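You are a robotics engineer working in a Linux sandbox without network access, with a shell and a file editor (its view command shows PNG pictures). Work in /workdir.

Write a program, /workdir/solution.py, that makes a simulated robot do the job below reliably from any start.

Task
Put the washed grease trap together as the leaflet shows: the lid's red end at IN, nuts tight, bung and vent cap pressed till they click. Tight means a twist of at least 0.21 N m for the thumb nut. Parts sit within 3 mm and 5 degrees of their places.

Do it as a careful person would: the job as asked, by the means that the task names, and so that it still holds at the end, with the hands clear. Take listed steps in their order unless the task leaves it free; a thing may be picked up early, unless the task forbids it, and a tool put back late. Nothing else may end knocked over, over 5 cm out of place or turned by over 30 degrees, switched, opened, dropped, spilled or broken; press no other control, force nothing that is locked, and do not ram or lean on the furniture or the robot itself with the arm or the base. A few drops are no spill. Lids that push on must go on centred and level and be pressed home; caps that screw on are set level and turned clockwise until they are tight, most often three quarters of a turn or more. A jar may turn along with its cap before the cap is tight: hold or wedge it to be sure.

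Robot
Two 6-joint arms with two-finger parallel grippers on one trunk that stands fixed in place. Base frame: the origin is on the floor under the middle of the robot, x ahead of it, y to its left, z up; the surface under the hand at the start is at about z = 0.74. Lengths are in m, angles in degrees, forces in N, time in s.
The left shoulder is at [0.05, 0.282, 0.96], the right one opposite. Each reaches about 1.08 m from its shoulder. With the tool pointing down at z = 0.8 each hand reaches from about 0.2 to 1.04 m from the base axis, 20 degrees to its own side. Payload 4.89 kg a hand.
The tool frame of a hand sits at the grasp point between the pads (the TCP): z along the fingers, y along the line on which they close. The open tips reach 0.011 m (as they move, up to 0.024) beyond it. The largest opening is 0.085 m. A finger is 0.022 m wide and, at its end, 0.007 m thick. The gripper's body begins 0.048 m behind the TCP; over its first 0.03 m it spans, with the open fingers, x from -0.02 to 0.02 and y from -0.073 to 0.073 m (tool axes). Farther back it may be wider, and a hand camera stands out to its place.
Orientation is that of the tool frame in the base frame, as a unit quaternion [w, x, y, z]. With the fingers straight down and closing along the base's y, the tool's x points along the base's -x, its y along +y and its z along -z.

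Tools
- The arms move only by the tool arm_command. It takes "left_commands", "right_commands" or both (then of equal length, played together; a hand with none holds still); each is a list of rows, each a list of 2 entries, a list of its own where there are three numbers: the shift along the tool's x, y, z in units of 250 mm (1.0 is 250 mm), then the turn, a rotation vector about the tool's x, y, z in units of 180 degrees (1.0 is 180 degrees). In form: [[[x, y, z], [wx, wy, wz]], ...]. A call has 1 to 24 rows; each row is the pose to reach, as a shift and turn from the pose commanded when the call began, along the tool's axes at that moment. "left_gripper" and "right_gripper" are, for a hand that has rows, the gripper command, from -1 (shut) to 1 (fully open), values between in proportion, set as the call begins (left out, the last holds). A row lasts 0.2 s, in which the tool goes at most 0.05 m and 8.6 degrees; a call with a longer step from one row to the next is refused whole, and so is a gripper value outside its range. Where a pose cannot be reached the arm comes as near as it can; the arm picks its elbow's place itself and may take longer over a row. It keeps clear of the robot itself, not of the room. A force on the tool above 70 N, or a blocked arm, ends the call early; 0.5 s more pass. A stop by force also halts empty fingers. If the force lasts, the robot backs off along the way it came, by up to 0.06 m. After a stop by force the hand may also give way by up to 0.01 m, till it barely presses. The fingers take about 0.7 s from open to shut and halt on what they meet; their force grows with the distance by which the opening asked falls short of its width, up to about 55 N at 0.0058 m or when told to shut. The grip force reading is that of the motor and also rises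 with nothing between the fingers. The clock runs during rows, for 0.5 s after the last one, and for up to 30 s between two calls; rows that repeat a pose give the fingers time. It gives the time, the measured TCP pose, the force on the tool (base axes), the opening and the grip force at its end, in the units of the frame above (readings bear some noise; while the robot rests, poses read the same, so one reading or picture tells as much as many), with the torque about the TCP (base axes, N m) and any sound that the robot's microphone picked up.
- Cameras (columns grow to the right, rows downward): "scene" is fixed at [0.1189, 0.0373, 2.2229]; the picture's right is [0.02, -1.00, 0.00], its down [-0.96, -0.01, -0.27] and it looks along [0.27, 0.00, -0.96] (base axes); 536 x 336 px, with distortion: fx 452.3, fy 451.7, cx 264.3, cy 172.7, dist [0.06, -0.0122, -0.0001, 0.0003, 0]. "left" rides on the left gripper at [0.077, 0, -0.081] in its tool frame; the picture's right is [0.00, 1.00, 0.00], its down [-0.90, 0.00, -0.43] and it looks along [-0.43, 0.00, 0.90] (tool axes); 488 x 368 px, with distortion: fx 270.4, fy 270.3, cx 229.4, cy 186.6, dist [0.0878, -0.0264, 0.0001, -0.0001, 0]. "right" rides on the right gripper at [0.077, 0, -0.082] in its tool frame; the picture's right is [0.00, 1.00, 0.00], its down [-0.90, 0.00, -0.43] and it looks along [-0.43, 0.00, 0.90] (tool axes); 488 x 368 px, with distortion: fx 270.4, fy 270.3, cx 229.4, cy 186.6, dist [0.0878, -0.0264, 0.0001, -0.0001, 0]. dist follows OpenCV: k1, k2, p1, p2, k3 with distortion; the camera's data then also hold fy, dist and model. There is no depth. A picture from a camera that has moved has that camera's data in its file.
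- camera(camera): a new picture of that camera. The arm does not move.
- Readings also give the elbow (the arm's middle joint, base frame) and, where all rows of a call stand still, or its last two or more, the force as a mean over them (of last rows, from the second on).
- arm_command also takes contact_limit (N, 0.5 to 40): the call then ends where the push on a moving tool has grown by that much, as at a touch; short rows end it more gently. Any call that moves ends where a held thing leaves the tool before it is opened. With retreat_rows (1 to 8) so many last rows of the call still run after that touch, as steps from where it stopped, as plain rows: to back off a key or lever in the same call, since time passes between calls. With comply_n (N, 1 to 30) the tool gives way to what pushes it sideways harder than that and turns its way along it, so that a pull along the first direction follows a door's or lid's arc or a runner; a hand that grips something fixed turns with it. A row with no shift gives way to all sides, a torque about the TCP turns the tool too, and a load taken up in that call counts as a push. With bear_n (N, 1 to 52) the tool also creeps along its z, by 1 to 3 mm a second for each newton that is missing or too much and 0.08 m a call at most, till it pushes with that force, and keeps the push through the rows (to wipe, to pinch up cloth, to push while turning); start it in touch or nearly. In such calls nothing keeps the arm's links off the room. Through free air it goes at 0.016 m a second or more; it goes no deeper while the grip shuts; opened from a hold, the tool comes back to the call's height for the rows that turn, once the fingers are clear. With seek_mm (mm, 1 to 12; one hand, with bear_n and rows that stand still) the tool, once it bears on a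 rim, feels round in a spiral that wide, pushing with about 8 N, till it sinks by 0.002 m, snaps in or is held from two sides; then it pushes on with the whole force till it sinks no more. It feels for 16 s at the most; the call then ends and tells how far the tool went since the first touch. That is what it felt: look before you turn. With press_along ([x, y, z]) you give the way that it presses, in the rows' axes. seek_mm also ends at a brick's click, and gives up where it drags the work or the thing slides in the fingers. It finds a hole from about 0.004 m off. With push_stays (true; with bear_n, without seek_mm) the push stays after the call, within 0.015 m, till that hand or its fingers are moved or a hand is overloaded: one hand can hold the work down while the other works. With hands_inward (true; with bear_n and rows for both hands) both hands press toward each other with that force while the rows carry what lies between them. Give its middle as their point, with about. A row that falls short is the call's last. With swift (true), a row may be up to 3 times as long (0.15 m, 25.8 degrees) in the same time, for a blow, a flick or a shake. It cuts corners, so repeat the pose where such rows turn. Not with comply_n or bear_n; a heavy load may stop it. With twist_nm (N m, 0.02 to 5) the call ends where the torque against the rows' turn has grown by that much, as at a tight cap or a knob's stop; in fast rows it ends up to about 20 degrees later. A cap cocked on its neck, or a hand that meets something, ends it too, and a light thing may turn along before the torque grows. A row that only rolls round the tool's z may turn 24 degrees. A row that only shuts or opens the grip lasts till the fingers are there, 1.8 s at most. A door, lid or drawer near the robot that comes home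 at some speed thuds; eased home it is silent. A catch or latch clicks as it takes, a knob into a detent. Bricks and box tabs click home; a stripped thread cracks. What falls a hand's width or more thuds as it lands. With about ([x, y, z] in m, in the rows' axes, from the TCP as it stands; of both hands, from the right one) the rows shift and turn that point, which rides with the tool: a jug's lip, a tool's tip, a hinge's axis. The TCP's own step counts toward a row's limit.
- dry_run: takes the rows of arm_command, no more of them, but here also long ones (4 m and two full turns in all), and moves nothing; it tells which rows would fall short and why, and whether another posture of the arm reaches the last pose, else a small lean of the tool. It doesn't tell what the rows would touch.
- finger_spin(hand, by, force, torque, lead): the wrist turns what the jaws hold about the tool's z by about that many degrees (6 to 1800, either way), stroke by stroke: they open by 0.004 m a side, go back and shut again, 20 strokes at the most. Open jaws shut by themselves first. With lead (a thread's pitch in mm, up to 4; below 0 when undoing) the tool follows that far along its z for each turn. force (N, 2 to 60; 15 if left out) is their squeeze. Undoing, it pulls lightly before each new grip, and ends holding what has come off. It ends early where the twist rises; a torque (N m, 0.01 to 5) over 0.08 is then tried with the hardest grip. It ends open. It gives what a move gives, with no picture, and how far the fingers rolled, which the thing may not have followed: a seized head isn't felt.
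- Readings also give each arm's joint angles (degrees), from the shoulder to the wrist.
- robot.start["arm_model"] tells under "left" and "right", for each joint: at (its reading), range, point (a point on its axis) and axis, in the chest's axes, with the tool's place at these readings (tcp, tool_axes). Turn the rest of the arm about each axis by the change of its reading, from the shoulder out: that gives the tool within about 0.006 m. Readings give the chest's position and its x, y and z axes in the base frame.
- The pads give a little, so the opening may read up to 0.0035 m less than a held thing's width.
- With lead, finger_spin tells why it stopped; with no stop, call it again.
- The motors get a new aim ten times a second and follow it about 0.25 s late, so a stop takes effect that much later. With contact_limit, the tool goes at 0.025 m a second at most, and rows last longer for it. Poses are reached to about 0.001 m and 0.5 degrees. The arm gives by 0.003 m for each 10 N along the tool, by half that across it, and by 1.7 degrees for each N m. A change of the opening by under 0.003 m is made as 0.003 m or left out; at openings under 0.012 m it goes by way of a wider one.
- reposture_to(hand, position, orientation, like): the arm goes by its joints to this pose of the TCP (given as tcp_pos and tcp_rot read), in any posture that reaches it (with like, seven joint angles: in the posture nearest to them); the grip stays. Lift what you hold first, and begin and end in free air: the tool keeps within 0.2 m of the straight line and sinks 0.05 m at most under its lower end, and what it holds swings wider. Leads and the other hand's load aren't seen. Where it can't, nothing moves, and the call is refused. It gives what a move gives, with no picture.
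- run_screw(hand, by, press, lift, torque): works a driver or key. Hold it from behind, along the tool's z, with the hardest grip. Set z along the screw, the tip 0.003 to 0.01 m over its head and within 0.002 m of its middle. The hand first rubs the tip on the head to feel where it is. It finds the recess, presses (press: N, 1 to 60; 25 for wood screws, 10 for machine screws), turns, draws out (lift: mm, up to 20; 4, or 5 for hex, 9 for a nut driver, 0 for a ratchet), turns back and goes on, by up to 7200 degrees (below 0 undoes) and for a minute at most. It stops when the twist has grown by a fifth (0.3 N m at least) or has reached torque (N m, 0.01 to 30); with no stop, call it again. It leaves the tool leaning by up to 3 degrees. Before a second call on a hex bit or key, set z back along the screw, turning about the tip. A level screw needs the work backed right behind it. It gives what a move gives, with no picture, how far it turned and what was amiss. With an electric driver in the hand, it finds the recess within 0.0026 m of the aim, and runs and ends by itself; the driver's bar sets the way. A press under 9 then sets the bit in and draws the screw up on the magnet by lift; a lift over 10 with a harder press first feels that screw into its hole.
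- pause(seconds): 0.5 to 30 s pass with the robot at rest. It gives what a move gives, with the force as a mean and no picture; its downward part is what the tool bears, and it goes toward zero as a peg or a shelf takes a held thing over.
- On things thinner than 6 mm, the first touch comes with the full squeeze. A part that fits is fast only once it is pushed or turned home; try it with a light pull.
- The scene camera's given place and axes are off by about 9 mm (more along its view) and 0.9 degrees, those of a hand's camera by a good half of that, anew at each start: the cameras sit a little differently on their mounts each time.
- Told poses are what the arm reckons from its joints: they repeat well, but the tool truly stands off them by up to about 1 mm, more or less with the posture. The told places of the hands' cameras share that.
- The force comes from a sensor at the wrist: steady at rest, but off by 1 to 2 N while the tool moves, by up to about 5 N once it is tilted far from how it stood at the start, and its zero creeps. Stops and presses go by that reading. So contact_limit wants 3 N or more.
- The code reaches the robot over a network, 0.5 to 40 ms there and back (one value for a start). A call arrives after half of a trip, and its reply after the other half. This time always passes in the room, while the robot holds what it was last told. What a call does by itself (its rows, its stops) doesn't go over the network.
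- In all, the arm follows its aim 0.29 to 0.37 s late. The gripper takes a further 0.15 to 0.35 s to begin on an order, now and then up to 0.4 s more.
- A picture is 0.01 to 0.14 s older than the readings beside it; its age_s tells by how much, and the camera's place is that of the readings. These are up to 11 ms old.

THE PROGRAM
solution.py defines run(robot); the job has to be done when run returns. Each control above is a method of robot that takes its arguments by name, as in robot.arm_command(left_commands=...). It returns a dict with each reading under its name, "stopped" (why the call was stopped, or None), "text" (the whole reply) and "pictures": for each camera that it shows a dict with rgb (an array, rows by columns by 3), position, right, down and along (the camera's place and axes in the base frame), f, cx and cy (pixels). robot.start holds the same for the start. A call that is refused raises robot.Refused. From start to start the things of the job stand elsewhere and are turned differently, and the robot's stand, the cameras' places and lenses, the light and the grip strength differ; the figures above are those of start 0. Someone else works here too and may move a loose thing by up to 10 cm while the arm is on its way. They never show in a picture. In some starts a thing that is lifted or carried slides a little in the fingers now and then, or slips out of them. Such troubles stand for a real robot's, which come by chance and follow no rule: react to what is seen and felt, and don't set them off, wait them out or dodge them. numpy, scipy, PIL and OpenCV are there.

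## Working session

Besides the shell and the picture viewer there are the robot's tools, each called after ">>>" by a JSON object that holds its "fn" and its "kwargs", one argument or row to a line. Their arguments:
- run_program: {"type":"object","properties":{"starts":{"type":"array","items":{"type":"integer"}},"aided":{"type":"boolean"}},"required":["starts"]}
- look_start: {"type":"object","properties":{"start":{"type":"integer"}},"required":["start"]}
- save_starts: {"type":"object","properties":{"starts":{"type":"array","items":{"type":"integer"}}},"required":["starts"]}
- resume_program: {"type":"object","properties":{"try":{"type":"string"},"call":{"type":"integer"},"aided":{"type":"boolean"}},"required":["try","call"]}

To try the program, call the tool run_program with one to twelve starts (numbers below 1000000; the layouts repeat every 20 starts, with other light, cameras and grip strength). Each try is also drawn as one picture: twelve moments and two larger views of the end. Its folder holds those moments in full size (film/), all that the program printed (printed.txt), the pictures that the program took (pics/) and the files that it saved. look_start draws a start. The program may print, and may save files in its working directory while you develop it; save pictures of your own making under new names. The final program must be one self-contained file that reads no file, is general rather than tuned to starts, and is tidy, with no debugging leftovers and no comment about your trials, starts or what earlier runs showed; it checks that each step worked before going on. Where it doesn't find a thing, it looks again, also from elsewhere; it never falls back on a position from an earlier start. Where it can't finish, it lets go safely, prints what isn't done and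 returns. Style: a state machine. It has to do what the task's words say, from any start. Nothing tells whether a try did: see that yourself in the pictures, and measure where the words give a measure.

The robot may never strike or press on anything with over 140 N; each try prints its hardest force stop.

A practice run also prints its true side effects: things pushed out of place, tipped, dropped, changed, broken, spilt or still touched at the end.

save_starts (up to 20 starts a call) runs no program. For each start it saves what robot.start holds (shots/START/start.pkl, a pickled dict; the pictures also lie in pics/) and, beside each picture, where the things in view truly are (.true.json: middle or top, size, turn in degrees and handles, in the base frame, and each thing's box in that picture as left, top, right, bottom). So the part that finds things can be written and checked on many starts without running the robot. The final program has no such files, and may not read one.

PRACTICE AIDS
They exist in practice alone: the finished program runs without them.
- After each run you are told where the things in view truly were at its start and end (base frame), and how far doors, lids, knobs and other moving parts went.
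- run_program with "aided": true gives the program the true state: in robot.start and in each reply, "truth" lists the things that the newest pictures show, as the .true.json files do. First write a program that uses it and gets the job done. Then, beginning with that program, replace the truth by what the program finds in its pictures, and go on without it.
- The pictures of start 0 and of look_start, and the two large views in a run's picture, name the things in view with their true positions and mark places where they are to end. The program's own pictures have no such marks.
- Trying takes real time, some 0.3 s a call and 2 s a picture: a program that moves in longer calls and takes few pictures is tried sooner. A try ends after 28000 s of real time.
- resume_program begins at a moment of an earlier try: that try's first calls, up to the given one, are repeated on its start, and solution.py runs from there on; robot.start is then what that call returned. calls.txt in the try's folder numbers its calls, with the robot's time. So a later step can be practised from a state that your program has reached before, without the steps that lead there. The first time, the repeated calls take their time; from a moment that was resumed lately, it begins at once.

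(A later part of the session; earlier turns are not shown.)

```bash
cd /workdir; cat src/60_plan.py
```

```text
# ---------------------------------------------------------------------------------------------
# Choosing a hand and a grip
# ---------------------------------------------------------------------------------------------

PITCHES = (0.0, 10.0, -10.0, 20.0, -20.0, 30.0, -30.0, 40.0, -40.0)
HOVER, RUN_IN, DRAG_LENGTH = 0.07, 0.06, 0.06
LINK_RADIUS, CLUTTER = 0.048, 0.05


@dataclass(eq=False)
class Thing:
    kind: Kind
    frame: Frame
    tilt: float = 0.0           # of a fallen part's top towards the frame's x

    def corners(self):
        half_x, half_y, height = self.kind.size
        return self.frame(box_corners((-half_x, half_x), (-half_y, half_y), (0.0, height)))

    def blocks(self):
        """Boxes that make up the thing, as (middle, half size) in its own frame."""
        half_x, half_y, height = self.kind.size
        if self.kind is LID:
            return [((0.0, 0.0, 0.0), (half_x, half_y, 0.001)), ((0.0, 0.0, height / 2.0), (0.055, 0.008, height / 2.0))]
        if self.kind is not TANK:
            return [((0.0, 0.0, height / 2.0), (half_x, half_y, height / 2.0))]
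        blocks = [((-0.155, 0.0, 0.065), (0.015, 0.02, 0.065)), ((0.155, 0.0, 0.02), (0.015, 0.02, 0.02))]
        for side in (1.0, -1.0):
            blocks += [((side * 0.139, 0.0, 0.07), (0.002, 0.086, 0.07)), ((0.0, side * 0.084, 0.07), (0.141, 0.002, 0.07)),
                       ((side * 0.146, 0.0, 0.139), (0.009, 0.103, 0.004)), ((0.0, side * 0.0925, 0.139), (0.155, 0.0105, 0.004))]
        return blocks

    def gap(self, points):
        """The least distance of the points from this thing."""
        local = self.frame.local(points)
        if not self.kind.period:
            local = np.stack([np.hypot(local[:, 0], local[:, 1]), np.zeros(len(local)), local[:, 2]], axis=1)
        return min(float(np.linalg.norm(np.maximum(np.abs(local - middle) - half, 0.0), axis=1).min())
                   for middle, half in self.blocks())

    def covers(self, point, margin=0.0):
        return bool((np.abs(self.frame.local(point)[:2]) < np.array(self.kind.size[:2]) + margin).all())


@functools.cache
def gripper_points(opening):
    """Points on the fingers, the gripper's body, the wrist and the camera, in the tool frame."""
    bodies = finger_hulls(opening) + [box_corners((-0.056, -0.031), (-0.018, 0.018), (-0.125, -0.085)),
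                                      box_corners((0.03, 0.1), (-0.025, 0.025), (-0.12, -0.084))]
    shares = np.linspace(0.0, 1.0, 6)[:, None]
    points = [a + (b - a) * shares for body in bodies for a, b in itertools.combinations(body, 2)]
    points += [circle((0.0, 0.0, -z), 0.04 if z < 0.16 else 0.05, count=24).points for z in np.arange(0.103, 0.3, 0.01)]
    points = np.vstack(points)
    return points[np.unique(np.round(points / 0.004), axis=0, return_index=True)[1]]


def carry_height(kind):
    """The TCP's height at which a held part passes over the studs or the lid; the wide lid clears the leaflet."""
    return TABLE + kind.grip_height + {LID: 0.29, NUT: 0.22, BUNG: 0.22, CAP: 0.22, PIPE: 0.21, HOOD: 0.21}.get(kind, 0.18)


def link_room(arm, tool, others):
    """The gap between the arm's links and these things, or the low things that nobody keeps track of."""
    links = arm.chain.links(tool)
    if links is None:
        return -np.inf
    return min([links[:, 2].min() - TABLE - CLUTTER] + [thing.gap(links) for thing in others]) - LINK_RADIUS


def backed_off(tool, distance):
    return tool @ Frame((0.0, 0.0, -distance))


def strain(arm, kind, tool, opening, others, run_in=0.0):
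    """How awkward it is to come to this tool frame from above, and over the last `run_in` along the fingers.

    It is infinite where it can't be done.
    """
    points, entry = tool(gripper_points(opening)), backed_off(tool, run_in)
    shifts = [entry.p - tool.p + rise * UP for rise in (0.0, 0.015, 0.03, 0.06, 0.1)]
    shifts += [(entry.p - tool.p) * share for share in (0.0, 0.3, 0.6) if run_in]
    near = [thing for thing in others if np.linalg.norm((thing.frame.p - tool.p)[:2]) < 0.3 + max(thing.kind.size[:2])]
    gap = min([thing.gap(points + shift) for thing in near for shift in shifts], default=1.0)
    if gap < 0.004 or points[:, 2].min() < TABLE + 0.0015:
        return np.inf
    margin = min(arm.chain.margin(tool), arm.chain.margin(entry.at_height(max(carry_height(kind), entry.p[2]))))
    room = link_room(arm, tool, others) if margin >= 4.0 else 0.0
    if room < 0.01:
        return np.inf
    twist = abs(wrap(tool_angles(tool)[0] - arm.chain.heading(tool)))
    return twist / 20.0 + 0.7 * max(18.0 - margin, 0.0) + 1500.0 * max(0.012 - gap, 0.0) + 300.0 * max(0.03 - room, 0.0)


def grip_on(thing, yaw, pitch):
    return tool_at(thing.frame((0.0, 0.0, thing.kind.grip_height)), yaw, pitch)


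def turns_of(kind):
    """The turns about its upright axis under which a part counts as the same."""
    return np.arange(0.0, 360.0, kind.period or 15.0)


def best_release(arm, kind, held, seat, others):
    """The least strain and the part's frame for putting the held part at its seat."""
    frames = [seat @ Frame.upright((0.0, 0.0, 0.0), turn) for turn in turns_of(kind)]
    costs = [strain(arm, kind, frame @ held.inv(), kind.release_opening, others) for frame in frames]
    return min(costs), frames[int(np.argmin(costs))]


@dataclass
class Plan:
    cost: float
    arm: Arm
    yaw: float
    pitch: float
    release: Frame              # the part's frame at its seat
    way: list                   # the tool's poses where it takes the part and where it lets go


def plans(arm, thing, seat, others):
    """The ways in which this arm can take a thing and put it at its seat, with as little pitch as is useful."""
    kind, found = thing.kind, []
    yaws = thing.frame.yaw + kind.grip_turn + np.arange(0.0, 360.0, 180.0 if kind.period else 15.0)
    far = np.linalg.norm((thing.frame.p - arm.chain.base)[:2])
    for pitch in PITCHES:
        if any(plan.cost < 0.8 * abs(pitch) + 4.0 * far for plan in found):
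            break
        grips = sorted((strain(arm, kind, grip_on(thing, yaw, pitch), kind.opening, others), yaw) for yaw in yaws)
        for cost, yaw in grips[:2 if kind.period else 1]:
            if np.isfinite(cost):
                upright = thing.frame if kind.period else Frame.upright(thing.frame.p, yaw)
                held = grip_on(thing, yaw, pitch).inv() @ upright
                more, release = best_release(arm, kind, held, seat, others)
                way = [grip_on(thing, yaw, pitch), release @ held.inv()]
                found.append(Plan(cost + more + 0.8 * abs(pitch) + 4.0 * far, arm, yaw, pitch, release, way))
    return [plan for plan in found if np.isfinite(plan.cost)]


@functools.cache
def clamp(kind, tilt, new_tilt, pitch, endwise):
    """Tool frames that hold a small round part at both of its tilts with the pads clear of the ground, or None.

    The fingers close across the part, or on the two ends of one that lies on its side.
    """
    before, after = kind.body.lying(tilt), kind.body.lying(new_tilt)
    (_, low), (_, high) = kind.body.pieces[0][:2]
    tool, turn = tool_at((0.0, 0.0, 0.0), 90.0 * endwise, pitch), after @ before.inv()
    tip = finger_tip(kind.size[2] if endwise else kind.grip_width)
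    band = before(np.linspace(low, high, 10)[:, None] * UP)
    if endwise:
        band = np.linspace(0.5, 1.9, 10)[:, None] * before.p[2] * UP
    shifts = box_corners(np.arange(-0.03, 0.03, 5e-4), (0.0,), np.arange(0.0, 0.03, 5e-4))
    places = band.mean(axis=0) + shifts @ rot("z", 90.0 * endwise).T
    corners = places[:, None] + tool([(-0.011, 0.0, tip), (0.011, 0.0, tip)])
    clear = np.minimum(corners[..., 2], turn(corners)[..., 2]).min(axis=1) > 0.0025
    on_pad = tool.local(band - places[:, None]) - (0.0, 0.0, tip - 0.016)
    covered = (np.abs(on_pad) < (0.0105, 1.0, 0.0155)).all(axis=-1).mean(axis=1) * np.linalg.norm(band[-1] - band[0])
    best = np.argmax(clear * (1.0 + covered - np.linalg.norm(on_pad.mean(axis=1), axis=-1)))
    if not clear[best] or covered[best] < 0.004:
        return None
    return tool.shifted(places[best]), turn @ tool.shifted(places[best])


@dataclass
class Shift:
    """A way to take a small round part off the table and to set it down elsewhere, perhaps turned over."""
    cost: float
    arm: Arm
    width: float                # of the part between the fingers
    take: Frame
    put: Frame                  # against the part's new place until that is chosen
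    result: Thing

    @property
    def opening(self):
        return min(self.width + 0.02, FULL_OPEN)


def takes(arms, thing, new_tilt, others):
    """The ways to take hold of a small round part that allow it to be set down with a new tilt, the easiest first."""
    kind, found = thing.kind, []
    ends = (False, True) if thing.tilt == new_tilt == 90.0 else (False,)
    for side, pitch, endwise in itertools.product((1.0, -1.0), np.arange(-60.0, 50.0, 10.0), ends):
        new_pitch = pitch + side * (thing.tilt - new_tilt)
        tools = clamp(kind, side * thing.tilt, side * new_tilt, pitch, endwise) if -65.0 < new_pitch < 45.0 else None
        if tools is None or side < 0.0 and not (thing.tilt % 180.0 or new_tilt % 180.0):
            continue
        put = Frame.upright((0.0, 0.0, 0.0), 90.0 - 90.0 * side) @ tools[1]
        yaws = (90.0 - 90.0 * side,) if thing.tilt % 180.0 else np.arange(0.0, 360.0, 20.0)
        for arm, yaw in itertools.product(arms, yaws):
            shift = Shift(0.3 * max(abs(pitch + 5.0), abs(new_pitch + 5.0)) + 10.0 * endwise, arm,
                          kind.size[2] if endwise else kind.grip_width,
                          thing.frame @ Frame.upright((0.0, 0.0, 0.0), yaw) @ tools[0], put, None)
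            shift.cost += strain(arm, kind, shift.take, shift.opening, others, RUN_IN)
            found += [shift] * bool(np.isfinite(shift.cost))
    return sorted(found, key=lambda shift: shift.cost)


def next_tilt(tilt):
    return max(tilt - 90.0, 0.0)


def shifts(arms, thing, new_tilt, spots, others):
    """Ways to set a small round part down at a clear spot with a new tilt, so that the work can go on from there."""
    kind = thing.kind

    @functools.cache
    def workable(result):
        return not result.tilt or bool(takes(arms, result, next_tilt(result.tilt), others))

    results = [(cost, Thing(kind, Frame.upright(spot.p, yaw), new_tilt)) for cost, spot in spots
               for yaw in np.arange(0.0, 360.0, 30.0)]
    options = takes(arms, thing, new_tilt, others)
    for _, alike in itertools.islice(itertools.groupby(options, lambda shift: (shift.arm, shift.put.lean)), 8):
        shift = next(alike)
        costs = [cost + strain(shift.arm, kind, result.frame @ shift.put, shift.opening, others, RUN_IN)
                 for cost, result in results]
        best = (results[k][1] for k in np.argsort(costs)[:24] if np.isfinite(costs[k]) and workable(results[k][1]))
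        for result in itertools.islice(best, 2):
            yield replace(shift, put=result.frame @ shift.put, result=result)


def ways_out(thing, table, others):
    """The shifts that draw a part clear of its neighbours, the best first. One that could roll goes lengthwise."""
    turns = (0.0, 25.0, 155.0, 180.0, 205.0, 335.0) if thing.tilt == 90.0 else np.arange(0.0, 360.0, 30.0)
    found = []
    for turn in turns:
        way = DRAG_LENGTH * rot("z", thing.frame.yaw + turn)[:, 0]
        track = np.linspace(thing.frame.p, thing.frame.p + way, 7) + 0.005 * UP
        gaps = [min(other.gap(point[None]) for other in others) for point in track]
        room = min(gaps[-1], inset(table, track[-1]) - 0.02)
        if min(gaps) > min(gaps[0], thing.kind.size[0]) - 0.002 and room > thing.kind.size[0]:
            found.append((room, way))
    return [way for _, way in sorted(found, key=lambda option: -option[0])]


def fingertip(pitch, opening):
    """The point of the tool that touches a level top first."""
    return np.array([0.011 * np.sign(pitch), 0.0, finger_tip(opening)])


def touches(arms, kind, point, opening, yaws, others, pitches=PITCHES, offset=fingertip, run_in=0.0):
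    """Arms and tool frames that bring the fingers to a point from above, the easiest first."""
    options = []
    for rank, arm in enumerate(arms):
        least = np.inf
        for pitch in pitches:
            if least < 0.8 * abs(pitch):
                break
            tools = [tool_at(point, yaw, pitch) @ Frame(-offset(pitch, opening)) for yaw in yaws]
            costs = [strain(arm, kind, tool, opening, others, run_in) + 0.8 * abs(pitch) for tool in tools]
            options += [(costs[k] + 10.0 * rank, arm, tools[k]) for k in np.argsort(costs)[:2] if np.isfinite(costs[k])]
            least = min(least, *costs)
    return [(arm, tool) for _, arm, tool in sorted(options, key=lambda option: option[0])]
```

```bash
cd /workdir; sed -n 1,400p src/70_job.py
```

```text
# ---------------------------------------------------------------------------------------------
# The job
# ---------------------------------------------------------------------------------------------

@dataclass(frozen=True)
class Step:
    """One part and its seat. Heights are those of the part's foot in the tank's frame."""
    label: str
    kind: Kind
    seat: tuple
    entry: float                # where a part that is off the mark meets the rim
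    inside: float               # once it is this low, it has found its way in
    top: float                  # the height of its top when it is home
    press: float = 0.0          # the most force that it may need to go home
    clicks: bool = False
    press_opening: float = 0.0
    lead_in: float = 0.0        # how far towards OUT it enters, clear of the end wall


STEPS = (
    Step("standpipe on the outlet stub", PIPE, (0.095, 0.0, 0.034), 0.0553, 0.0528, 0.098, 50.0, press_opening=0.029),
    Step("hood on the standpipe", HOOD, (0.095, 0.0, 0.058), 0.098, 0.085, 0.106),
    Step("weir in the middle slot", WEIR, (0.0, 0.0, 0.004), RIM_TOP, 0.11, 0.134),
    Step("baffle in the slot towards OUT", BAFFLE, (0.045, 0.0, 0.004), RIM_TOP, 0.11, 0.134),
    Step("baffle in the slot towards IN", BAFFLE, (-0.045, 0.0, 0.004), RIM_TOP, 0.11, 0.134),
    Step("basket on its ledges", BASKET, (-0.0998, 0.0, 0.040), RIM_TOP, 0.11, 0.1345, lead_in=0.004),
    Step("lid with its red end at IN", LID, (0.0, 0.0, LID_SEAT), STUD_TOP, 0.151, 0.1895),
    *(Step(f"thumb nut {n} tight", NUT, (x, y, 0.151), STUD_TOP, 0.1545, 0.161) for n, (x, y) in enumerate(STUDS, 1)),
    Step("bung clicked in", BUNG, (-0.1, 0.0, 0.138), 0.1445, 0.1415, 0.159, 50.0, True, 0.02),
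    Step("vent cap clicked on", CAP, (0.1, 0.0, 0.145), 0.161, 0.155, 0.170, 50.0, True),
)
NUT_PITCH_MM, NUT_TORQUE = 1.0, 0.3
HEIGHT_TOLERANCE = 0.0027
RESEAT_TURN = 17.0
TRAVEL = 1.0
MOST_SETBACKS, MOST_LEADS, MOST_SHIFTS = 8, 4, 8
SURVEY_POSTS = {"left": (((-0.09, 0.1, 0.59), 0.0), ((-0.19, 0.1, 0.62), -15.0)),
                "right": (((-0.19, -0.32, 0.62), -15.0), ((-0.09, -0.32, 0.59), 0.0))}
SURVEY_SHIFTS = ((0.0, 0.0, 0.0), (-0.02, 0.1, 0.0), (-0.02, -0.1, 0.0), (0.1, 0.0, -0.03))
UNDER_RIM = ((0.18, 0.05), (0.18, -0.05), (-0.18, 0.05), (-0.18, -0.05),
             *itertools.product((-0.08, 0.08), (-0.125, 0.125)))
SLIDES = (0.0, 0.005, 0.01, 0.015)
HEADROOM, LEAFLET_BEHIND = 0.02, 0.19
SEATED = {HOOD: 0.012, WEIR: 0.018, BAFFLE: 0.018, BASKET: 0.012, LID: 0.005}
PROBE_PATTERN = [np.zeros(3)] + [radius * rot("z", angle)[:, 0] for radius, angles in (
    (0.0014, (0, 180, 90, 270)), (0.0028, (0, 180, 45, 225, 135, 315, 90, 270)), (0.0045, (0, 180))) for angle in angles]


class State(enum.Enum):
    FIND_TANK = enum.auto()
    NEXT_STEP = enum.auto()
    SURVEY = enum.auto()
    EXAMINE = enum.auto()
    STAND_UP = enum.auto()
    DRAG = enum.auto()
    APPROACH = enum.auto()
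    GRIP = enum.auto()
    CARRY = enum.auto()
    INSERT = enum.auto()
    TIGHTEN = enum.auto()
    CHECK = enum.auto()
    RECOVER = enum.auto()
    INSPECT = enum.auto()
    PUT_BACK = enum.auto()
    WITHDRAW = enum.auto()
    END = enum.auto()


class Job:
    """The state machine. Each state is the method of the same name and returns the next state."""

    def __init__(self, robot):
        chest = Frame(robot.start["chest position"], np.array(robot.start["chest axes"]).T)
        self.robot = robot
        self.arms = [Arm(robot, hand, chest) for hand in HANDS]
        self.tank = None            # the tank, once it is found
        self.loose = []             # the parts that wait on the table, as last seen
        self.leads = []             # places where a part that has gone astray may lie
        self.spots = []             # places where there is room to set a part down
        self.table = None           # the corners of the table's top
        self.bounds = []            # the wall and the leaflet, which a low or leaning hand must keep off
        self.todo = list(STEPS)
        self.thing = None           # the part in work
        self.plan = None
        self.bad_plans = []         # those that have failed in this step
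        self.held = None            # the part's frame in the tool's, while it is in the hand
        self.target = None          # its frame in the tank's when it is home
        self.taken_at = None        # the tool frame at which it was picked off the table
        self.placed = False         # whether it has been let go at its seat
        self.excess = 0.0           # how far it then stood too high
        self.clicked = False
        self.upset = False          # whether anything may have fallen or been knocked over
        self.setbacks = 0
        self.shifts = 0
        self.surveys = 0
        self.failed_state = None

    def run(self):
        state = State.FIND_TANK
        while state is not State.END:
            try:
                state = getattr(self, state.name.lower())()
            except (Setback, self.robot.Refused) as setback:
                print(f"{self.step.label if self.todo else 'at the end'}: {setback}")
                state = self.after_setback(state, setback)
        for step in self.todo:
            print(f"not done: {step.label}")
        if not self.todo:
            print("the grease trap is put together")

    def after_setback(self, state, setback):
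        self.setbacks += 1
        self.upset = self.upset or isinstance(setback, Lost) or state in (State.GRIP, State.STAND_UP, State.DRAG)
        if isinstance(setback, Lost):
            self.held, self.placed = None, False
        elif self.plan and not self.placed and "not where" not in str(setback):
            self.bad_plans.append(self.plan)
        if state is State.WITHDRAW:
            return State.END
        if state not in (State.RECOVER, State.PUT_BACK):
            self.failed_state = state
        return State.RECOVER if self.setbacks <= MOST_SETBACKS + 2 else State.WITHDRAW

    @property
    def step(self):
        return self.todo[0]

    @property
    def seat(self):
        return self.tank.frame @ Frame(self.step.seat)

    @property
    def lid_is_on(self):
        return all(step.kind is not LID for step in self.todo)

    def on_tank(self):
        """What stands on the rim, or on the lid at the seats of the other steps."""
        if not self.lid_is_on:
            return [Thing(STUD, self.tank.frame @ Frame((x, y, 0.0))) for x, y in STUDS]
        return [Thing(step.kind, self.tank.frame @ Frame(step.seat)) for step in STEPS
                if step.seat[2] > 0.1 and step is not self.step]

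    def obstacles(self, but=None):
        return [self.tank] + self.on_tank() + [thing for thing in self.loose if thing is not but]

    def use(self, arm):
        """Makes this the working arm; the other one waits out of the way."""
        for other in self.arms:
            if other is not arm:
                self.park(other)
        self.arm = arm
        return arm

    @staticmethod
    def park(arm):
        if np.linalg.norm(arm.tool.p - PARKING[arm.name].p) > 0.02:
            arm.rise(TRAVEL)
            arm.move(PARKING[arm.name])

    def travel(self, goal, height=TRAVEL, opening=None):
        """Takes the empty working hand over everything on the table to a pose."""
        self.arm.rise(TRAVEL)
        self.arm.reach(goal.at_height(max(height, goal.p[2])), opening=opening)
        if goal.p[2] < height:
            self.arm.descend(goal.p[2])
            self.arm.reach(goal)

    def look_from(self, tool):
        self.travel(tool, TRAVEL + 0.05, FULL_OPEN)
        return self.arm.look()

    def survey_views(self, arm):
        """Wide pictures of this arm's half of the table, from another spot each time round."""
        self.use(arm)
        middle = self.tank.frame.p if self.tank else np.array([0.61, 0.16, TABLE])
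        views = []
        for post, pitch in SURVEY_POSTS[arm.name]:
            camera = middle + post + SURVEY_SHIFTS[self.surveys % len(SURVEY_SHIFTS)]
            camera[0] = np.clip(camera[0], 0.27, 0.6)
            views.append(self.look_from(tool_at(camera, 0.0, pitch) @ Frame(-CAMERA_IN_TOOL.p)))
        return views

    def can_do(self, arm, tools, height):
        """Whether this arm can come down to each of the tool frames in turn, with the other one parked."""
        return self.use(arm).can_follow(self.way_through(arm, tools, height)[:-1])

    @staticmethod
    def way_through(arm, tools, height):
        way = [arm.tool.at_height(max(arm.tool.p[2], TRAVEL))]
        for tool in tools:
            way += [tool.at_height(max(height, tool.p[2])), tool, tool.at_height(max(height, tool.p[2]))]
        return way

    def can_dare(self, arm, tools, height):
        """Like can_do, for poses off the beaten track: the whole arm has to keep off everything on its way."""
        others = self.obstacles() + self.bounds
        for pose in arm.route(self.way_through(arm, tools, height) + [PARKING[arm.name]], 0.06, 15.0):
            gripper = pose(gripper_points(NUT.opening))
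            if min(link_room(arm, pose, others), *(bound.gap(gripper) for bound in self.bounds)) < 0.003:
                return False
        return self.can_do(arm, tools, height)

    # -- finding things ---------------------------------------------------------------------------

    def find_tank(self):
        """Finds the tank and, from its rim, how each hand's camera sits on its mount."""
        views = []
        for arm in self.arms:
            arm.mount[:] = 0.0
            wide = self.survey_views(arm)
            if not views:
                places = Search(wide, pixel=0.004).places(TANK, 0.6, 1)
                if not places:
                    self.surveys += 1
                    raise Setback("the tank is not in sight")
                frame = places[0][1]
            frame, close = self.calibrate(arm, frame, wide)
            views += wide + close
        self.tank = Thing(TANK, frame)
        self.take_stock(views)
        return State.NEXT_STEP

    def calibrate(self, arm, frame, wide):
        tools = [arm.viewpoint(frame((0.0, 0.0, RIM_TOP)), 0.265, yaw, -5.0) for yaw in (-75.0, 0.0, 75.0)]
        close = [self.look_from(tool) for tool in tools if tool]
        slack, mount_slack = leeway(0.01, 0.01, yaw=2.0), leeway(0.006, 0.006, 0.01, 0.7, 0.7, 0.7)
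        frame = fit(close + wide, gasket_outline, frame, slack, (30, 22, 16, 11, 7, 5, 3), mount_slack).frame
        ways = [frame @ Frame.upright((0.0, 0.0, 0.0), turn) for turn in (0.0, 180.0)]
        stubs = [fit(close, stub_outline, way, leeway(0.002, 0.002), (4, 3, 2)).score for way in ways]
        frame = ways[int(np.argmax(stubs))]
        frame = fit(close + wide, empty_tank_outline, frame, slack, (4, 3, 2, 2), mount_slack).frame
        agreement = [fit([view], gasket_outline, frame, leeway(1e-4, 1e-4), (2,)).score for view in close]
        if len(close) < 2 or min(agreement) < 0.6 or max(stubs) < min(stubs) + 0.25:
            self.surveys += 1
            raise Setback("the pictures of the tank do not agree")
        return frame, close

    def still_needed(self, kind):
        return sum(step.kind is kind for step in self.todo)

    def take_stock(self, views):
        """Replaces the list of loose parts by what these views show."""
        self.hide_tank(views)
        search = Search(views)
        self.loose = []
        for kind in (LID, BASKET, RACK, BUNG, HOOD, PIPE, NUT, CAP):
            found = []
            for score, frame in search.places(kind, 0.25, 8 if not kind.period else 2, turn=5.0):
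                if any(thing.covers(frame.p, 0.01 * (thing.kind in (TANK, RACK))) for thing in [self.tank] + self.loose):
                    continue
                if kind.outline:
                    fits = sorted((settle_on([view], kind, frame, (4, 3, 2)) for view in views),
                                  key=lambda result: result.score * (result.count > 30))
                    score, frame = score * np.mean([result.score for result in fits[-2:]]), fits[-1].frame
                found.append((score, frame))
            found.sort(key=lambda candidate: -candidate[0])
            wanted = 1 if kind is RACK else self.still_needed(kind)
            self.loose += [Thing(kind, frame) for score, frame in found[:wanted] if score > 0.3]
        middle = self.tank.frame.p
        self.spots, self.table = search.clear_spots(middle), search.table_top()
        self.bounds = [Thing(WALL, Frame((middle[0], self.table[:, 1].max() + WALL.size[1], TABLE))),
                       Thing(LEAFLET, Frame(middle + (LEAFLET_BEHIND + LEAFLET.size[0], 0.0, 0.0)))]
        if self.still_needed(BAFFLE):
            self.find_plates()

    def find_plates(self):
        """Looks at the rack from two sides, so that the weir's low shoulders tell it from the baffles."""
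        rack = next((thing for thing in self.loose if thing.kind is RACK), None)
        if rack is None:
            return
        target = rack.frame((0.0, 0.0, 0.11))
        arm = self.use(min(self.arms, key=lambda arm: np.linalg.norm(target - arm.chain.base) - 0.15 * (arm is self.arm)))
        swing = 15.0 * (self.surveys % 3 - 1) if self.surveys else 0.0
        tools = [arm.viewpoint(target, 0.27, yaw + swing) for yaw in (-50.0, 50.0)]
        views = [self.look_from(tool) for tool in tools if tool]
        search = Search(views, target[:2] + [[-0.16], [0.16]], 0.0015)
        for kind in (BAFFLE, WEIR):
            fits = [settle_on(views, kind, frame, (4, 3, 2)) for _, frame in search.places(kind, 0.6, 4, turn=1.5)]
            fits.sort(key=lambda result: -result.score)
            self.loose += [Thing(kind, result.frame) for result in fits[:self.still_needed(kind)] if result.score > 0.7]
        plates = [thing.frame.p[:2] for thing in self.loose if thing.kind in (WEIR, BAFFLE)]
        if len(plates) == 3:
            rack.frame.p[:2] = np.mean(plates, axis=0)
            self.loose = [thing for thing in self.loose if thing.kind is not NUT or not rack.covers(thing.frame.p)]

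    def waiting(self):
        return [thing for thing in self.loose if thing.kind is self.step.kind]

    def survey(self):
        """Looks over the whole table again. A small part at a new place may have fallen, so it is only a lead."""
        kind, known = self.step.kind, self.waiting()
        self.surveys += 1
        views = [view for arm in self.near_arms() for view in self.survey_views(arm)]
        self.follow_tank(views)
        on_lid = self.blobs_on_lid(views) if kind.body and self.lid_is_on else []
        self.take_stock(views)
        self.leads = []
        if kind.body and (self.upset or not self.waiting()):
            strays = [thing for thing in self.waiting() if not any(old.covers(thing.frame.p) for old in known)]
            search = Search(views, np.array([self.table.min(axis=0), self.table.max(axis=0)]))
            blobs = [frame for frame in search.blobs(kind, TABLE, 12) if self.is_vacant(frame)]
            origin = (self.thing or self.tank).frame.p

            def nearest(frames):
                return sorted(frames, key=lambda frame: np.linalg.norm(frame.p - origin))

            shaded = nearest(self.tank.frame @ Frame((x, y, 0.0)) for x, y in UNDER_RIM)
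            self.leads = nearest([thing.frame for thing in strays] + on_lid + blobs)[:MOST_LEADS]
            self.leads += [shaded[0], shaded[1 + self.setbacks % 4]]
            self.loose = [thing for thing in self.loose if thing not in strays]
        return State.EXAMINE

    def is_vacant(self, place):
        """Whether this place is on the table, and nothing that is known stands there."""
        x, y, _ = np.abs(self.tank.frame.local(place.p))
        return ((x > 0.142 or y > 0.087) and (x > 0.178 or y > 0.025) and inset(self.table, place.p) > 0.004
                and all(thing.gap(place.p[None] + 0.002 * UP) > 0.004 for thing in self.loose + self.bounds))

    def blobs_on_lid(self, views):
        lid = self.tank.frame.raised(LID_SEAT + LID_TOP)
        fitted = [thing for thing in self.on_tank() if thing.kind.body]
        marks = [Thing(BUNG, lid @ Frame((x, -0.06, 0.0))) for x in (-0.065, 0.065)]
        blobs = Search(views, lid.p[:2] + [[-0.2], [0.2]]).blobs(self.step.kind, lid.p[2])
        return [frame for frame in blobs
                if self.tank.covers(frame.p) and not any(thing.covers(frame.p) for thing in fitted + marks)]

    def hide_tank(self, views):
        for view in views:
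            view.hide(self.tank.frame(box_corners((-0.155, 0.155), (-0.103, 0.103), (0.135, 0.15))))
            view.hide(self.tank.frame(box_corners((-0.14, 0.14), (-0.085, 0.085), (0.0, 0.14))))

    def examine(self):
        """Follows up the leads until there are enough parts: what lies there, and which way up?"""
        kind = self.step.kind
        if not self.leads or len(self.waiting()) >= self.still_needed(kind):
            if not self.waiting():
                raise Setback(f"the {kind.name} is not in sight")
            return State.APPROACH
        place = self.leads.pop(0)
        views = self.close_views(place((0.0, 0.0, 0.6 * kind.size[0])))
        if kind in (PIPE, HOOD):
            self.hide_tank(views)
        blobs = Search(views, place.p[:2] + [[-0.12], [0.12]], 0.002).blobs(kind, place.p[2])
        blobs = [blob for blob in blobs if blob.p[2] > TABLE + 0.01 or self.is_vacant(blob)]
        if blobs and len(views) > 1:
            result, tilt = how_it_lies(views, kind, min(blobs, key=lambda blob: np.linalg.norm(blob.p - place.p)))
            clear, huddled = result.score > 0.66, kind is NUT and result.score > 0.35
            if (clear or huddled) and not any(thing.covers(result.frame.p) for thing in self.waiting()):
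                self.thing = Thing(kind, result.frame, tilt if clear else 0.0)
                if tilt or not clear:
                    return State.STAND_UP if clear else State.DRAG
                self.loose.append(self.thing)
        return State.EXAMINE

    def close_views(self, target):
        """Up to three slanting pictures of a point from different sides, each from as near as there is room."""
        others, views = self.obstacles() + self.bounds, []
        arms = sorted(self.arms, key=lambda arm: np.linalg.norm(target - arm.chain.base))
        sides = [105.0, -105.0, 180.0, 0.0, 60.0, -60.0, 140.0, -140.0]
        for arm in arms:
            for side in list(sides):
                way = rot("z", side + 15.0 * (self.surveys % 3 - 1)) @ rot("y", 35.0) @ UP
                sight = target + np.linspace(0.02, 0.34, 60)[:, None] * way
                if len(views) == 3 or min(thing.gap(sight) for thing in others if not thing.kind.body) < 0.008:
                    continue
                for distance in (0.21, 0.27, 0.34):
                    cost, tool = min(((strain(arm, self.step.kind, tool, FULL_OPEN, others), tool)
                                      for tool in arm.sightings(target + distance * way, target)),
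                                     key=lambda option: option[0], default=(np.inf, None))
                    if cost < 9.0 and self.can_dare(arm, [tool], TRAVEL + 0.05):
                        views.append(self.look_from(tool))
                        sides.remove(side)
                        break
        return views

    def stand_up(self):
        """Turns a fallen part a quarter turn nearer to upright, or else moves a part to where there is more room."""
        self.shifts += 1
        thing, kind = self.thing, self.step.kind
        self.loose = [other for other in self.loose if other is not thing]
        for tilt in sorted({next_tilt(thing.tilt), thing.tilt}) if self.shifts <= MOST_SHIFTS else ():
            for shift in shifts(self.arms, thing, tilt, self.spots, self.obstacles() + self.bounds):
                entries = [backed_off(tool, RUN_IN) for tool in (shift.take, shift.put)]
                if self.can_dare(shift.arm, entries, carry_height(kind)) \
                        and self.can_do(shift.arm, [shift.take, shift.put], carry_height(kind)):
                    self.make_shift(shift)
                    self.leads.insert(0, shift.result.frame)
                    return State.EXAMINE
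        return State.DRAG

    def make_shift(self, shift):
        arm, height = self.use(shift.arm), carry_height(self.step.kind)
        self.travel(backed_off(shift.take, RUN_IN), height, shift.opening)
        arm.ease_to(shift.take.raised(0.001))
        arm.reach(shift.take, within=0.001)
        self.close_on_part(shift.width)
        self.held, self.taken_at = shift.take.inv() @ self.thing.frame, arm.measured
        arm.move(shift.take.raised(0.005), backed_off(shift.take, RUN_IN), step=0.015)
        arm.rise(height, step=0.015)
```

```bash
cd /workdir; sed -n 401,760p src/70_job.py; cat dev/h_log.py
```

```text
        arm.reach(shift.put.at_height(height), step=0.03, turn=6.0)
        arm.descend(shift.put.p[2] + 0.02)
        arm.feel_down(shift.put.p[2] - 0.004, 3.0, 0.002)
        arm.set_fingers(shift.opening)
        self.held = None
        arm.move(arm.tool.raised(0.004), backed_off(arm.tool.raised(0.004), RUN_IN), step=0.02)

    def drag(self):
        """Draws a part out of a place where it can't be gripped, with the shut finger tips on its top."""
        self.shifts += 1
        thing, kind, others = self.thing, self.step.kind, self.obstacles() + self.bounds
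        ways = ways_out(thing, self.table, others) if self.shifts <= MOST_SHIFTS else []
        options = touches(self.arms, kind, thing.frame(kind.body.summit(thing.tilt)), 0.0, np.arange(0.0, 360.0, 15.0),
                          others, PITCHES + (50.0, -50.0), run_in=RUN_IN) if ways else []
        for way, (arm, tool) in itertools.product(ways[:3], options[:6]):
            entry, end = backed_off(tool, RUN_IN), tool.shifted(way)
            if np.isfinite(strain(arm, kind, end, 0.0, others)) and self.can_dare(arm, [entry, end], TRAVEL):
                self.travel(entry, opening=0.0)
                arm.ease_to(backed_off(tool, 0.015))
                free = arm.load
                if arm.feel_down(tool.p[2] - 0.008, 4.0, 0.002):
                    arm.press(5.0, free, tool.p[2] - 0.008)
                arm.move(arm.tool.shifted(way), step=0.004)
                arm.back_off(0.02)
                self.leads.insert(0, thing.frame.shifted(0.8 * way))
                return State.EXAMINE
        raise Setback(f"neither hand can get at the {kind.name}")

    def follow_tank(self, views):
        """Measures the tank, or the lid on it, anew; where it has been moved it is searched for."""
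        kind, lift = (LID, LID_SEAT) if self.lid_is_on else (TANK, 0.0)
        last = self.tank.frame.raised(lift)
        result = settle_on(views, kind, last)
        if result.score < 0.5:
            places = Search(views, last.p[:2] + [[-0.35], [0.35]], 0.004).places(kind, 0.4, 1, last.p[2])
            for _, frame in places:
                turn = 180.0 if kind is TANK and abs(wrap(frame.yaw - last.yaw)) > 90.0 else 0.0
                result = settle_on(views, kind, frame @ Frame.upright((0.0, 0.0, 0.0), turn))
        if result.score < 0.5:
            raise Setback("the tank is not where it was")
        self.tank.frame = result.frame.raised(-lift)

    # -- taking a part ----------------------------------------------------------------------------

    def next_step(self):
        self.setbacks, self.shifts, self.bad_plans, self.plan = 0, 0, [], None
        self.placed = self.clicked = False
        return State.APPROACH if self.todo else State.WITHDRAW

    def choose(self):
        """Picks the part, the hand and the grip for this step, and tells whether there is a way."""
        def cost(option):
            plan = option[0]
            failures = sum(bad.arm is plan.arm and abs(wrap(bad.yaw - plan.yaw)) < 30.0 for bad in self.bad_plans)
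            return plan.cost + 3.0 * (plan.arm is not self.arm) + 10.0 * failures

        things = [self.thing] if self.placed else self.waiting()
        options = [(plan, thing) for thing in things for arm in self.arms
                   for plan in plans(arm, thing, self.seat, self.obstacles(thing))]
        for plan, thing in sorted(options, key=cost)[:10]:
            if self.can_do(plan.arm, plan.way, carry_height(thing.kind)):
                self.plan, self.thing = plan, thing
                return True
        self.thing = things[0]
        return False

    def approach(self):
        kind = self.step.kind
        if not self.placed and not self.waiting():
            return State.SURVEY
        if not self.choose():
            if self.placed or not kind.body:
                raise Setback("neither hand can take it there")
            return State.STAND_UP
        arm = self.use(self.plan.arm)
        if kind is LID and not self.placed:
            self.travel(tool_at(self.seat.p, self.plan.release.yaw + self.plan.yaw - self.thing.frame.yaw)
                        .at_height(carry_height(LID)), opening=FULL_OPEN)
            self.follow_tank([arm.look()])
        self.travel(grip_on(self.thing, self.plan.yaw, self.plan.pitch).raised(HOVER), opening=kind.opening)
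        self.refind(arm.look())
        return State.GRIP

    def refind(self, view):
        """Measures the part from near, and turns the planned grip with it."""
        result = settle_on([view], self.thing.kind, self.thing.frame, (12, 8, 5, 3, 2))
        if result.score < (0.42 if self.setbacks else 0.55):
            raise Setback(f"the {self.thing.kind.name} is not where it was")
        self.plan.yaw += wrap(result.frame.yaw - self.thing.frame.yaw)
        self.thing.frame = result.frame

    def grip(self):
        arm, kind = self.arm, self.step.kind
        tool = grip_on(self.thing, self.plan.yaw, self.plan.pitch)
        arm.reach(tool.raised(kind.size[2] - kind.grip_height + 0.034), within=0.001)
        arm.descend(tool.p[2])
        arm.reach(tool)
        self.check_between_fingers()
        self.close_on_part(kind.grip_width)
        yaw = self.thing.frame.yaw if kind.period else self.plan.yaw
        if kind.period:
            yaw += wrap(2.0 * (self.plan.yaw - kind.grip_turn - yaw)) / 2.0
        self.held = arm.measured.inv() @ Frame.upright(self.thing.frame.p, yaw)
        self.held.p[1] = 0.0
        turn = self.plan.release.yaw - self.tank.frame.yaw + RESEAT_TURN * (self.placed and self.step.clicks)
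        self.target = Frame.upright(self.step.seat, 180.0 * round(turn / 180.0) if kind.period else turn)
        if not self.placed:
            self.taken_at = arm.measured
            self.loose.remove(self.thing)
        self.placed = False
        return State.CARRY

    def close_on_part(self, width):
        self.arm.grasp()
        if abs(self.arm.width - width) > 0.003:
            raise Setback("the fingers did not close on it")

    def check_between_fingers(self):
        result = settle_on([self.arm.look()], self.thing.kind, self.thing.frame, (8, 5, 3, 3))
        if result.score < 0.3:
            raise Setback(f"the {self.thing.kind.name} is not between the fingers")

    # -- setting it in ----------------------------------------------------------------------------

    def release_tool(self):
        """The tool frame that brings the part, as it is held, to its seat."""
        return self.tank.frame @ self.target @ self.held.inv()

    def carry(self):
        arm, kind = self.arm, self.step.kind
        height = carry_height(kind)
        arm.rise(height, step=0.015)
        above = self.release_tool().at_height(height)
        ways = [Frame(above.p, arm.tool.R), above] if kind is LID else [above]
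        arm.reach(*ways, step=0.03, turn=6.0)
        view = arm.look()
        self.measure_hold(view)
        if kind is not LID:
            view.hide(Thing(kind, view.tool @ self.held).corners())
            self.follow_tank([view])
        return State.INSERT

    def measure_hold(self, view):
        """Measures where the part sits in the hand, in case it has slid."""
        kind = self.step.kind
        if abs(self.arm.width - kind.grip_width) > 0.003:
            raise Lost("it is no longer in the fingers")
        plate = kind in (WEIR, BAFFLE)
        slack = {BASKET: leeway(0.001, 0.003, 0.004, 1.0, 0.5, 0.5), LID: leeway(0.002, 0.001, 0.004, 0.5, 1.0, 0.5)
                 }.get(kind, leeway(0.001, 0.003) if plate else leeway(0.001, 0.001, 0.004))
        fits = {slide: fit([view], kind.outline, (view.tool @ self.held).raised(-slide), slack, (9, 6, 4, 3, 2))
                for slide in ((0.0,) if plate else SLIDES)}
        result = fits[max(fits, key=lambda slide: fits[slide].score - 6.0 * slide)]
        if result.score > 0.5:
            self.held = view.tool.inv() @ result.frame

    def tool_height(self, foot):
        """The TCP's height at which the held part's foot is this high in the tank."""
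        return self.release_tool().p[2] + foot - self.step.seat[2]

    def foot_height(self):
        return self.arm.measured.p[2] - self.tool_height(0.0)

    def insert(self):
        arm, step = self.arm, self.step
        arm.sounds = ""
        free = self.enter_between_walls() if step.kind in (WEIR, BAFFLE, BASKET) else self.enter_by_pattern()
        bottom = step.seat[2]
        for _ in range(6):
            arm.feel_down(self.tool_height(bottom - 0.012), 7.0)
            if self.foot_height() < bottom + SEATED.get(step.kind, 1.0):
                break
            ease = 0.0003 * (arm.load - free)[0] * (1.0, 1.0, 0.0)
            if step.kind is BASKET and self.foot_height() < 0.07:
                ease = ease - 0.001 * self.tank.frame.R[:, 0]
            arm.move(arm.tool.shifted(ease + 0.003 * UP))
        else:
            raise Setback("it sticks on its way down")
        if step.press and abs(self.plan.pitch) < 5.0:
            arm.press(20.0, free, self.tool_height(bottom - 0.003))
            arm.back_off(0.0)
        self.clicked = "snap" in arm.sounds
        self.placed, self.excess = True, 0.0
        self.let_go()
        return State.TIGHTEN if step.kind is NUT else State.CHECK

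    def hold_over_entry(self, shift, gap, measure):
        """Holds the part `gap` over the rim that it has to pass, and gives the load that the hand then feels."""
        def aim():
            return self.release_tool().shifted(shift).at_height(self.tool_height(self.step.entry + gap))

        if measure:
            self.arm.reach(aim().at_height(max(aim().p[2], self.arm.tool.p[2])))
            self.arm.descend(aim().p[2])
            self.measure_hold(self.arm.look())
        self.arm.reach(aim(), within=0.0007)
        return self.arm.load

    def enter_between_walls(self):
        """Lowers a long part into the tank; the torque at a touch tells which of its ends is on the rim."""
        arm, step, axes = self.arm, self.step, self.tank.frame.R
        across, stride, last_side = 0.0, 0.002, 0.0
        for attempt in range(10):
            free = self.hold_over_entry(axes @ (step.lead_in, across, 0.0), HEADROOM, attempt == 0)
            if arm.feel_down(self.tool_height(step.entry - 0.008), 3.0, 0.002):
                arm.press(3.0, free, self.tool_height(step.entry - 0.008))
            if self.foot_height() < step.entry - 0.006:
                arm.feel_down(self.tool_height(step.inside - 0.003), 5.0)
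                if self.foot_height() < step.inside:
                    arm.reach(arm.tool.shifted(-step.lead_in * axes[:, 0]))
                    return free
                arm.press(3.0, free, self.tool_height(step.inside))
            side = np.sign((arm.load - free)[1] @ axes[:, 0])
            stride *= 0.6 if side == -last_side else 1.0
            across, last_side = across - side * stride, side
            arm.back_off(0.005)
        raise Setback("it does not go in")

    def enter_by_pattern(self):
        """Lowers a part onto its stub, studs or hole, and tries places around the aim if it does not drop in."""
        arm, step = self.arm, self.step
        for attempt, shift in enumerate(PROBE_PATTERN):
            shift = rot("z", tool_angles(arm.tool)[0]) @ shift
            free = self.hold_over_entry(shift, HEADROOM if attempt < 2 else 0.008, attempt in (0, 1, 5))
            if arm.feel_down(self.tool_height(step.inside - 0.003), 4.0, 0.002):
                arm.press(6.0, free, self.tool_height(step.inside))
            if self.foot_height() < step.inside:
                return free
            arm.back_off(0.005)
        raise Setback("it does not go in")

    def let_go(self):
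        self.arm.set_fingers(self.step.kind.release_opening)
        self.held = None
        self.arm.back_off(0.04)

    def come_over(self, point, opening, yaws, **options):
        """Brings the fingers of the working hand, if it can, to just over a point; gives the tool frame that meets it."""
        working = self.arm
        for arm, tool in touches(self.near_arms(), self.step.kind, point, opening, yaws, self.obstacles(), **options):
            hover = tool.raised(0.035)
            if self.can_do(arm, [tool], TRAVEL):
                if arm is working and np.linalg.norm((arm.tool.p - tool.p)[:2]) < 0.03 \
                        and abs(wrap(tool_angles(arm.tool)[0] - tool_angles(tool)[0])) < 20.0:
                    arm.rise(hover.p[2])
                    arm.reach(hover, opening=opening)
                else:
                    self.travel(hover, opening=opening)
                return tool
        raise Setback("neither hand can come down on it")

    def near_arms(self):
        return sorted(self.arms, key=lambda arm: arm is not self.arm)

    def tighten(self):
        """Grips the nut upright on its stud and turns it down until the twist rises."""
        nut = self.seat
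        tool = self.come_over(nut((0.0, 0.0, NUT.grip_height)), NUT.opening, np.arange(0.0, 360.0, 15.0),
                              pitches=(0.0,), offset=lambda *_: np.zeros(3))
        arm = self.arm
        result = fit([arm.look()], nut_outline, nut, leeway(0.002, 0.002, 0.002))
        tool = Frame((result.frame if result.score > 0.5 else nut)((0.0, 0.0, NUT.grip_height)), tool.R)
        arm.reach(tool.raised(0.016), within=0.0007)
        arm.feel_down(tool.p[2], 6.0)
        arm.set_fingers(0.0)
        if arm.width < NUT.grip_width - 0.004:
            arm.set_fingers(NUT.opening)
            raise Lost("the nut is not on its stud")
        for _ in range(4):
            stop = arm.spin(1080.0, NUT_TORQUE, NUT_PITCH_MM)
            if stop:
                break
        arm.set_fingers(NUT.opening)
        arm.move(arm.tool.raised(0.03))
        if "rose to the torque" not in (stop or ""):
            raise Setback(f"the nut did not come tight ({stop})")
        return State.CHECK

    def check(self):
        """Feels for the part's top with the finger tips, and presses a push fit home."""
        step = self.step
        top = self.seat.at_height(TABLE + step.top)
        yaws = self.tank.frame.yaw + step.kind.grip_turn + np.arange(0.0, 360.0, 180.0 if step.kind.period else 15.0)
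        tool = self.come_over(top.p, step.press_opening, yaws)
        arm = self.arm
        free, arm.sounds = arm.load, ""
        if not arm.feel_down(tool.p[2] - 0.006, 4.0):
            raise Lost(f"the {step.kind.name} is not at its seat")
        arm.press(step.press if step.press and not self.clicked else 4.0, free, tool.p[2] - 0.006)
        self.clicked = self.clicked or "snap" in arm.sounds
        self.excess = arm.measured.p[2] - tool.p[2]
        arm.back_off(0.03)
        if abs(self.excess) > HEIGHT_TOLERANCE:
            raise Setback(f"it stands {1000.0 * self.excess:.0f} mm over its seat")
        if step.clicks and not self.clicked:
            raise Setback("it has not clicked")
        print(f"done: {step.label}")
        self.todo.pop(0)
        return State.NEXT_STEP

    # -- setbacks and the end ---------------------------------------------------------------------

    def recover(self):
        if self.held is not None:
            again = self.failed_state is not State.STAND_UP and self.setbacks % 3 and self.setbacks < MOST_SETBACKS
            return State.CARRY if again else State.PUT_BACK
        if self.failed_state in (State.APPROACH, State.GRIP):
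            self.loose = [thing for thing in self.loose if thing is not self.thing]
        if self.failed_state in (State.GRIP, State.TIGHTEN, State.STAND_UP):
            self.arm.set_fingers(max(self.step.kind.opening, self.arm.width + 0.01))
        if self.failed_state in (State.STAND_UP, State.DRAG) and self.arm.tool.p[2] < TABLE + 0.07:
            self.arm.move(backed_off(self.arm.tool, RUN_IN), step=0.02)
        self.arm.rise(TRAVEL, step=0.025)
        if self.setbacks >= MOST_SETBACKS:
            return State.WITHDRAW
        return State.FIND_TANK if self.tank is None else State.INSPECT if self.placed else State.SURVEY

    def inspect(self):
        """Measures the tank anew for a part that is at its seat but not home: it is tried again or taken out."""
        over = self.tank.frame((0.0, 0.0, RIM_TOP))
        tools = [self.arm.viewpoint(over, 0.27, yaw) for yaw in (-40.0, 40.0)]
        self.follow_tank([self.look_from(tool) for tool in tools if tool] or self.survey_views(self.arm))
        if self.step.kind is NUT:
            return State.TIGHTEN
        unclicked = self.step.clicks and not self.clicked
        if self.excess < HEIGHT_TOLERANCE and not unclicked or self.setbacks % 2:
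            return State.CHECK
        self.thing = Thing(self.step.kind, self.seat.raised(self.excess))
        self.excess = 0.0
        return State.APPROACH

    def put_back(self):
        """Sets the held part down where it was taken from."""
        arm, height = self.arm, carry_height(self.step.kind)
        arm.rise(height, step=0.015)
        arm.reach(Frame(arm.tool.p, self.taken_at.R), self.taken_at.at_height(height), self.taken_at.raised(0.045),
                  within=0.0007, step=0.03)
        for _ in range(2):
            arm.feel_down(self.taken_at.p[2] - 0.005, 5.0)
        self.let_go()
        return State.RECOVER

    def withdraw(self):
        if self.held is not None:
            self.arm.feel_down(TABLE + self.step.kind.grip_height - 0.005, 5.0)
            self.let_go()
        for arm in self.arms:
            self.park(arm)
        return State.END


def run(robot):
    Job(robot).run()

# ---- development logging ----
import pickle, time as _time, traceback
np.set_printoptions(precision=1,suppress=True,linewidth=170)
SKIP=globals().get('SKIP',())
class Spy:
    def __init__(s,r): s.r=r; s.start=r.start; s.Refused=r.Refused; s.t=0; s.truth=[]; s.pics=[]
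    def __getattr__(s,n):
        f=getattr(s.r,n)
        def call(**k):
            o=f(**k); s.t=o.get('t',s.t)
            if n=='camera': s.truth=o.get('truth',[])
            if n=='dry_run': s.dry=o['text'][:200]
            if o.get('stopped') and 'as much as' not in o['stopped'] and n!='finger_spin': log('   STOP',o['stopped'][:150],o.get('heard',''))
            elif 'thud' in str(o.get('heard','')) or 'crack' in str(o.get('heard','')): log('   HEARD',o['heard'])
            return o
        return call
LOG=[]
def log(*a): LOG.append(f'[{SPY.t:.0f}] '+' '.join(str(x) for x in a))
_print=print
def print(*a):
    log('##',*a)
    if not a[0].startswith(('done','not done')): _print(f'[{SPY.t:.0f}]',*a)
TN={TANK:'grease trap tank',PIPE:'standpipe',HOOD:'pipe hood',WEIR:'weir plate',BAFFLE:'baffle plate',BASKET:'scrap basket',LID:'grease trap lid',NUT:'thumb nut',BUNG:'inspection bung',CAP:'vent cap'}
_fit=fit
def fit(views,shape,frame,freedom,*a,**k):
    r=_fit(views,shape,frame,freedom,*a,**k)
    if JOB.verbose:
        kind=next((q for q in TN if q.outline is shape),None); e=''
        c=[t for t in SPY.truth if kind and t['name']==TN[kind]]
        if c:
            m=r.frame((0,0,kind.size[2]/2)); t=min(c,key=lambda t:np.linalg.norm(m-t['centre']))
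            e=f"err {views[0].tool.R.T@(m-t['centre'])*1e3}"+(f" {wrap(2*(r.frame.yaw-t['yaw']))/2:.1f}" if kind.period else '')+(f" tilt {t['tilt']}" if t['tilt'] else '')
        log(f'   fit {shape.__name__[:-8]} {r.score:.2f}/{r.count} d={frame.local(r.frame.p)*1e3} {wrap(r.frame.yaw-frame.yaw):.1f}',e)
        views[0].fits=getattr(views[0],'fits',[])+[(shape.__name__,r.frame.p,r.frame.R)]
    return r
def _wrap(cls,name,after=None,before=None):
    f=getattr(cls,name)
    def g(s,*a,**k):
        if before: before(s,*a,**k)
        o=f(s,*a,**k)
        if after: after(s,o,*a,**k)
        return o
    setattr(cls,name,g)
def where(a):
    return f"{(JOB.tank.frame.local(a.measured.p)*1e3)} F={a.load[0]@JOB.tank.frame.R} T={a.load[1]@JOB.tank.frame.R*100}"
_wrap(Arm,'feel_down',lambda s,o,z,l,*a:log('   feel',o,where(s),f'aim {(z-TABLE)*1e3:.1f}') if JOB.tank and (o or JOB.now=='insert') else None)
_wrap(Arm,'press',lambda s,o,f,*a:log('   press',f,where(s),s.sounds.strip()))
_wrap(Arm,'can_follow',lambda s,o,g:None if o else log('   dry run refuses',s.name,SPY.dry))
_wrap(Arm,'spin',lambda s,o,*a:log('   spin',s.reading.get('fingers rolled'),o,where(s)))
_wrap(Arm,'reach',lambda s,o,*g,**k:log('   reached',(s.measured.p-g[-1].p)*1e3) if 0 else None)
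_hil=how_it_lies
def how_it_lies(views,kind,place):
    v=JOB.verbose; JOB.verbose=False; r,t=_hil(views,kind,place); JOB.verbose=v
    c=[q for q in SPY.truth if q['name']==TN[kind]]; e=''
    if c: q=min(c,key=lambda q:np.linalg.norm(r.frame.p-q['centre'])); e=f"err {(r.frame.p-q['centre'])[:2]*1e3} true tilt {q['tilt']} z {q['centre'][2]}"
    log(f'   lies {kind.name} {t} {r.score:.2f}/{r.count} at {r.frame.p*1e3} yaw {r.frame.yaw:.0f} views {len(views)}',e)
    views[0].lies=(kind.name,len(views),place.p,t,r.frame.p,r.frame.R)
    return r,t
_wrap(Job,'make_shift',before=lambda s,h:log('   shift',h.arm.name,tool_angles(h.take),tool_angles(h.put),h.result.frame.p*1e3,h.result.tilt,h.width))
_wrap(Job,'drag',lambda s,o:log('   dragged',s.arm.name,tool_angles(s.arm.tool),(s.leads[0].p-s.thing.frame.p)*1250))
_ease=Arm.ease_to
def ease_to(s,goal):
    try: _ease(s,goal)
    except Setback: log('   MET',s.name,where(s) if JOB.tank else '',tool_angles(s.tool),goal.p*1e3); raise
Arm.ease_to=ease_to
def _look(s,o):
    o.state=JOB.now; o.hand=s.name; o.t=SPY.t; o.truth=SPY.truth; SPY.pics.append(o)
_wrap(Arm,'look',_look)
def _state(n):
    def b(s): s.now=n; s.verbose=n not in('find_tank','survey'); log(n,s.step.label if s.todo and n=='approach' else '')
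    return b
for _s in State:
    if _s is not State.END: _wrap(Job,_s.name.lower(),before=_state(_s.name.lower()))
_wrap(Job,'choose',lambda s,o:log('   plan',s.plan.arm.name,f'yaw {s.plan.yaw:.0f} pitch {s.plan.pitch} cost {s.plan.cost:.0f}') if o else log('   no plan'))
_wrap(Job,'survey',lambda s,o:log('   leads',[np.round(f.p*1e3).astype(int).tolist() for f in s.leads]))
_wrap(Job,'take_stock',lambda s,o,v:log('   stock',[(t.kind.name[:5],*np.round(t.frame.p[:2]*1e3).astype(int).tolist()) for t in s.loose]))
_wrap(Job,'calibrate',lambda s,o,a,*r:log('   mount',a.mount*([1e3]*3+[57.3]*3),o[0].p*1e3,round(o[0].yaw,1)))
def run(robot):
    global SPY,JOB
    SPY=Spy(robot); JOB=Job(SPY); JOB.verbose=False; JOB.now=''
    JOB.todo=[s for s in JOB.todo if not any(k in s.label for k in SKIP)]
    try: JOB.run()
    except Exception: _print(traceback.format_exc()[-900:])
    finally:
        open('log.txt','w').write('\n'.join(LOG)+'\n')
        out=[]
        for v in SPY.pics:
            d=dict(vars(v)); d['light']=cv2.imencode('.png',(255*d['light']**(1/GAMMA)+.5).astype(np.uint8))[1]; d['free']=cv2.imencode('.png',d['free'])[1]
            for k in('told','tool'): d[k]=(d[k].p,d[k].R)
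            out.append(d)
        pickle.dump(out,open('views.pkl','wb'))
```

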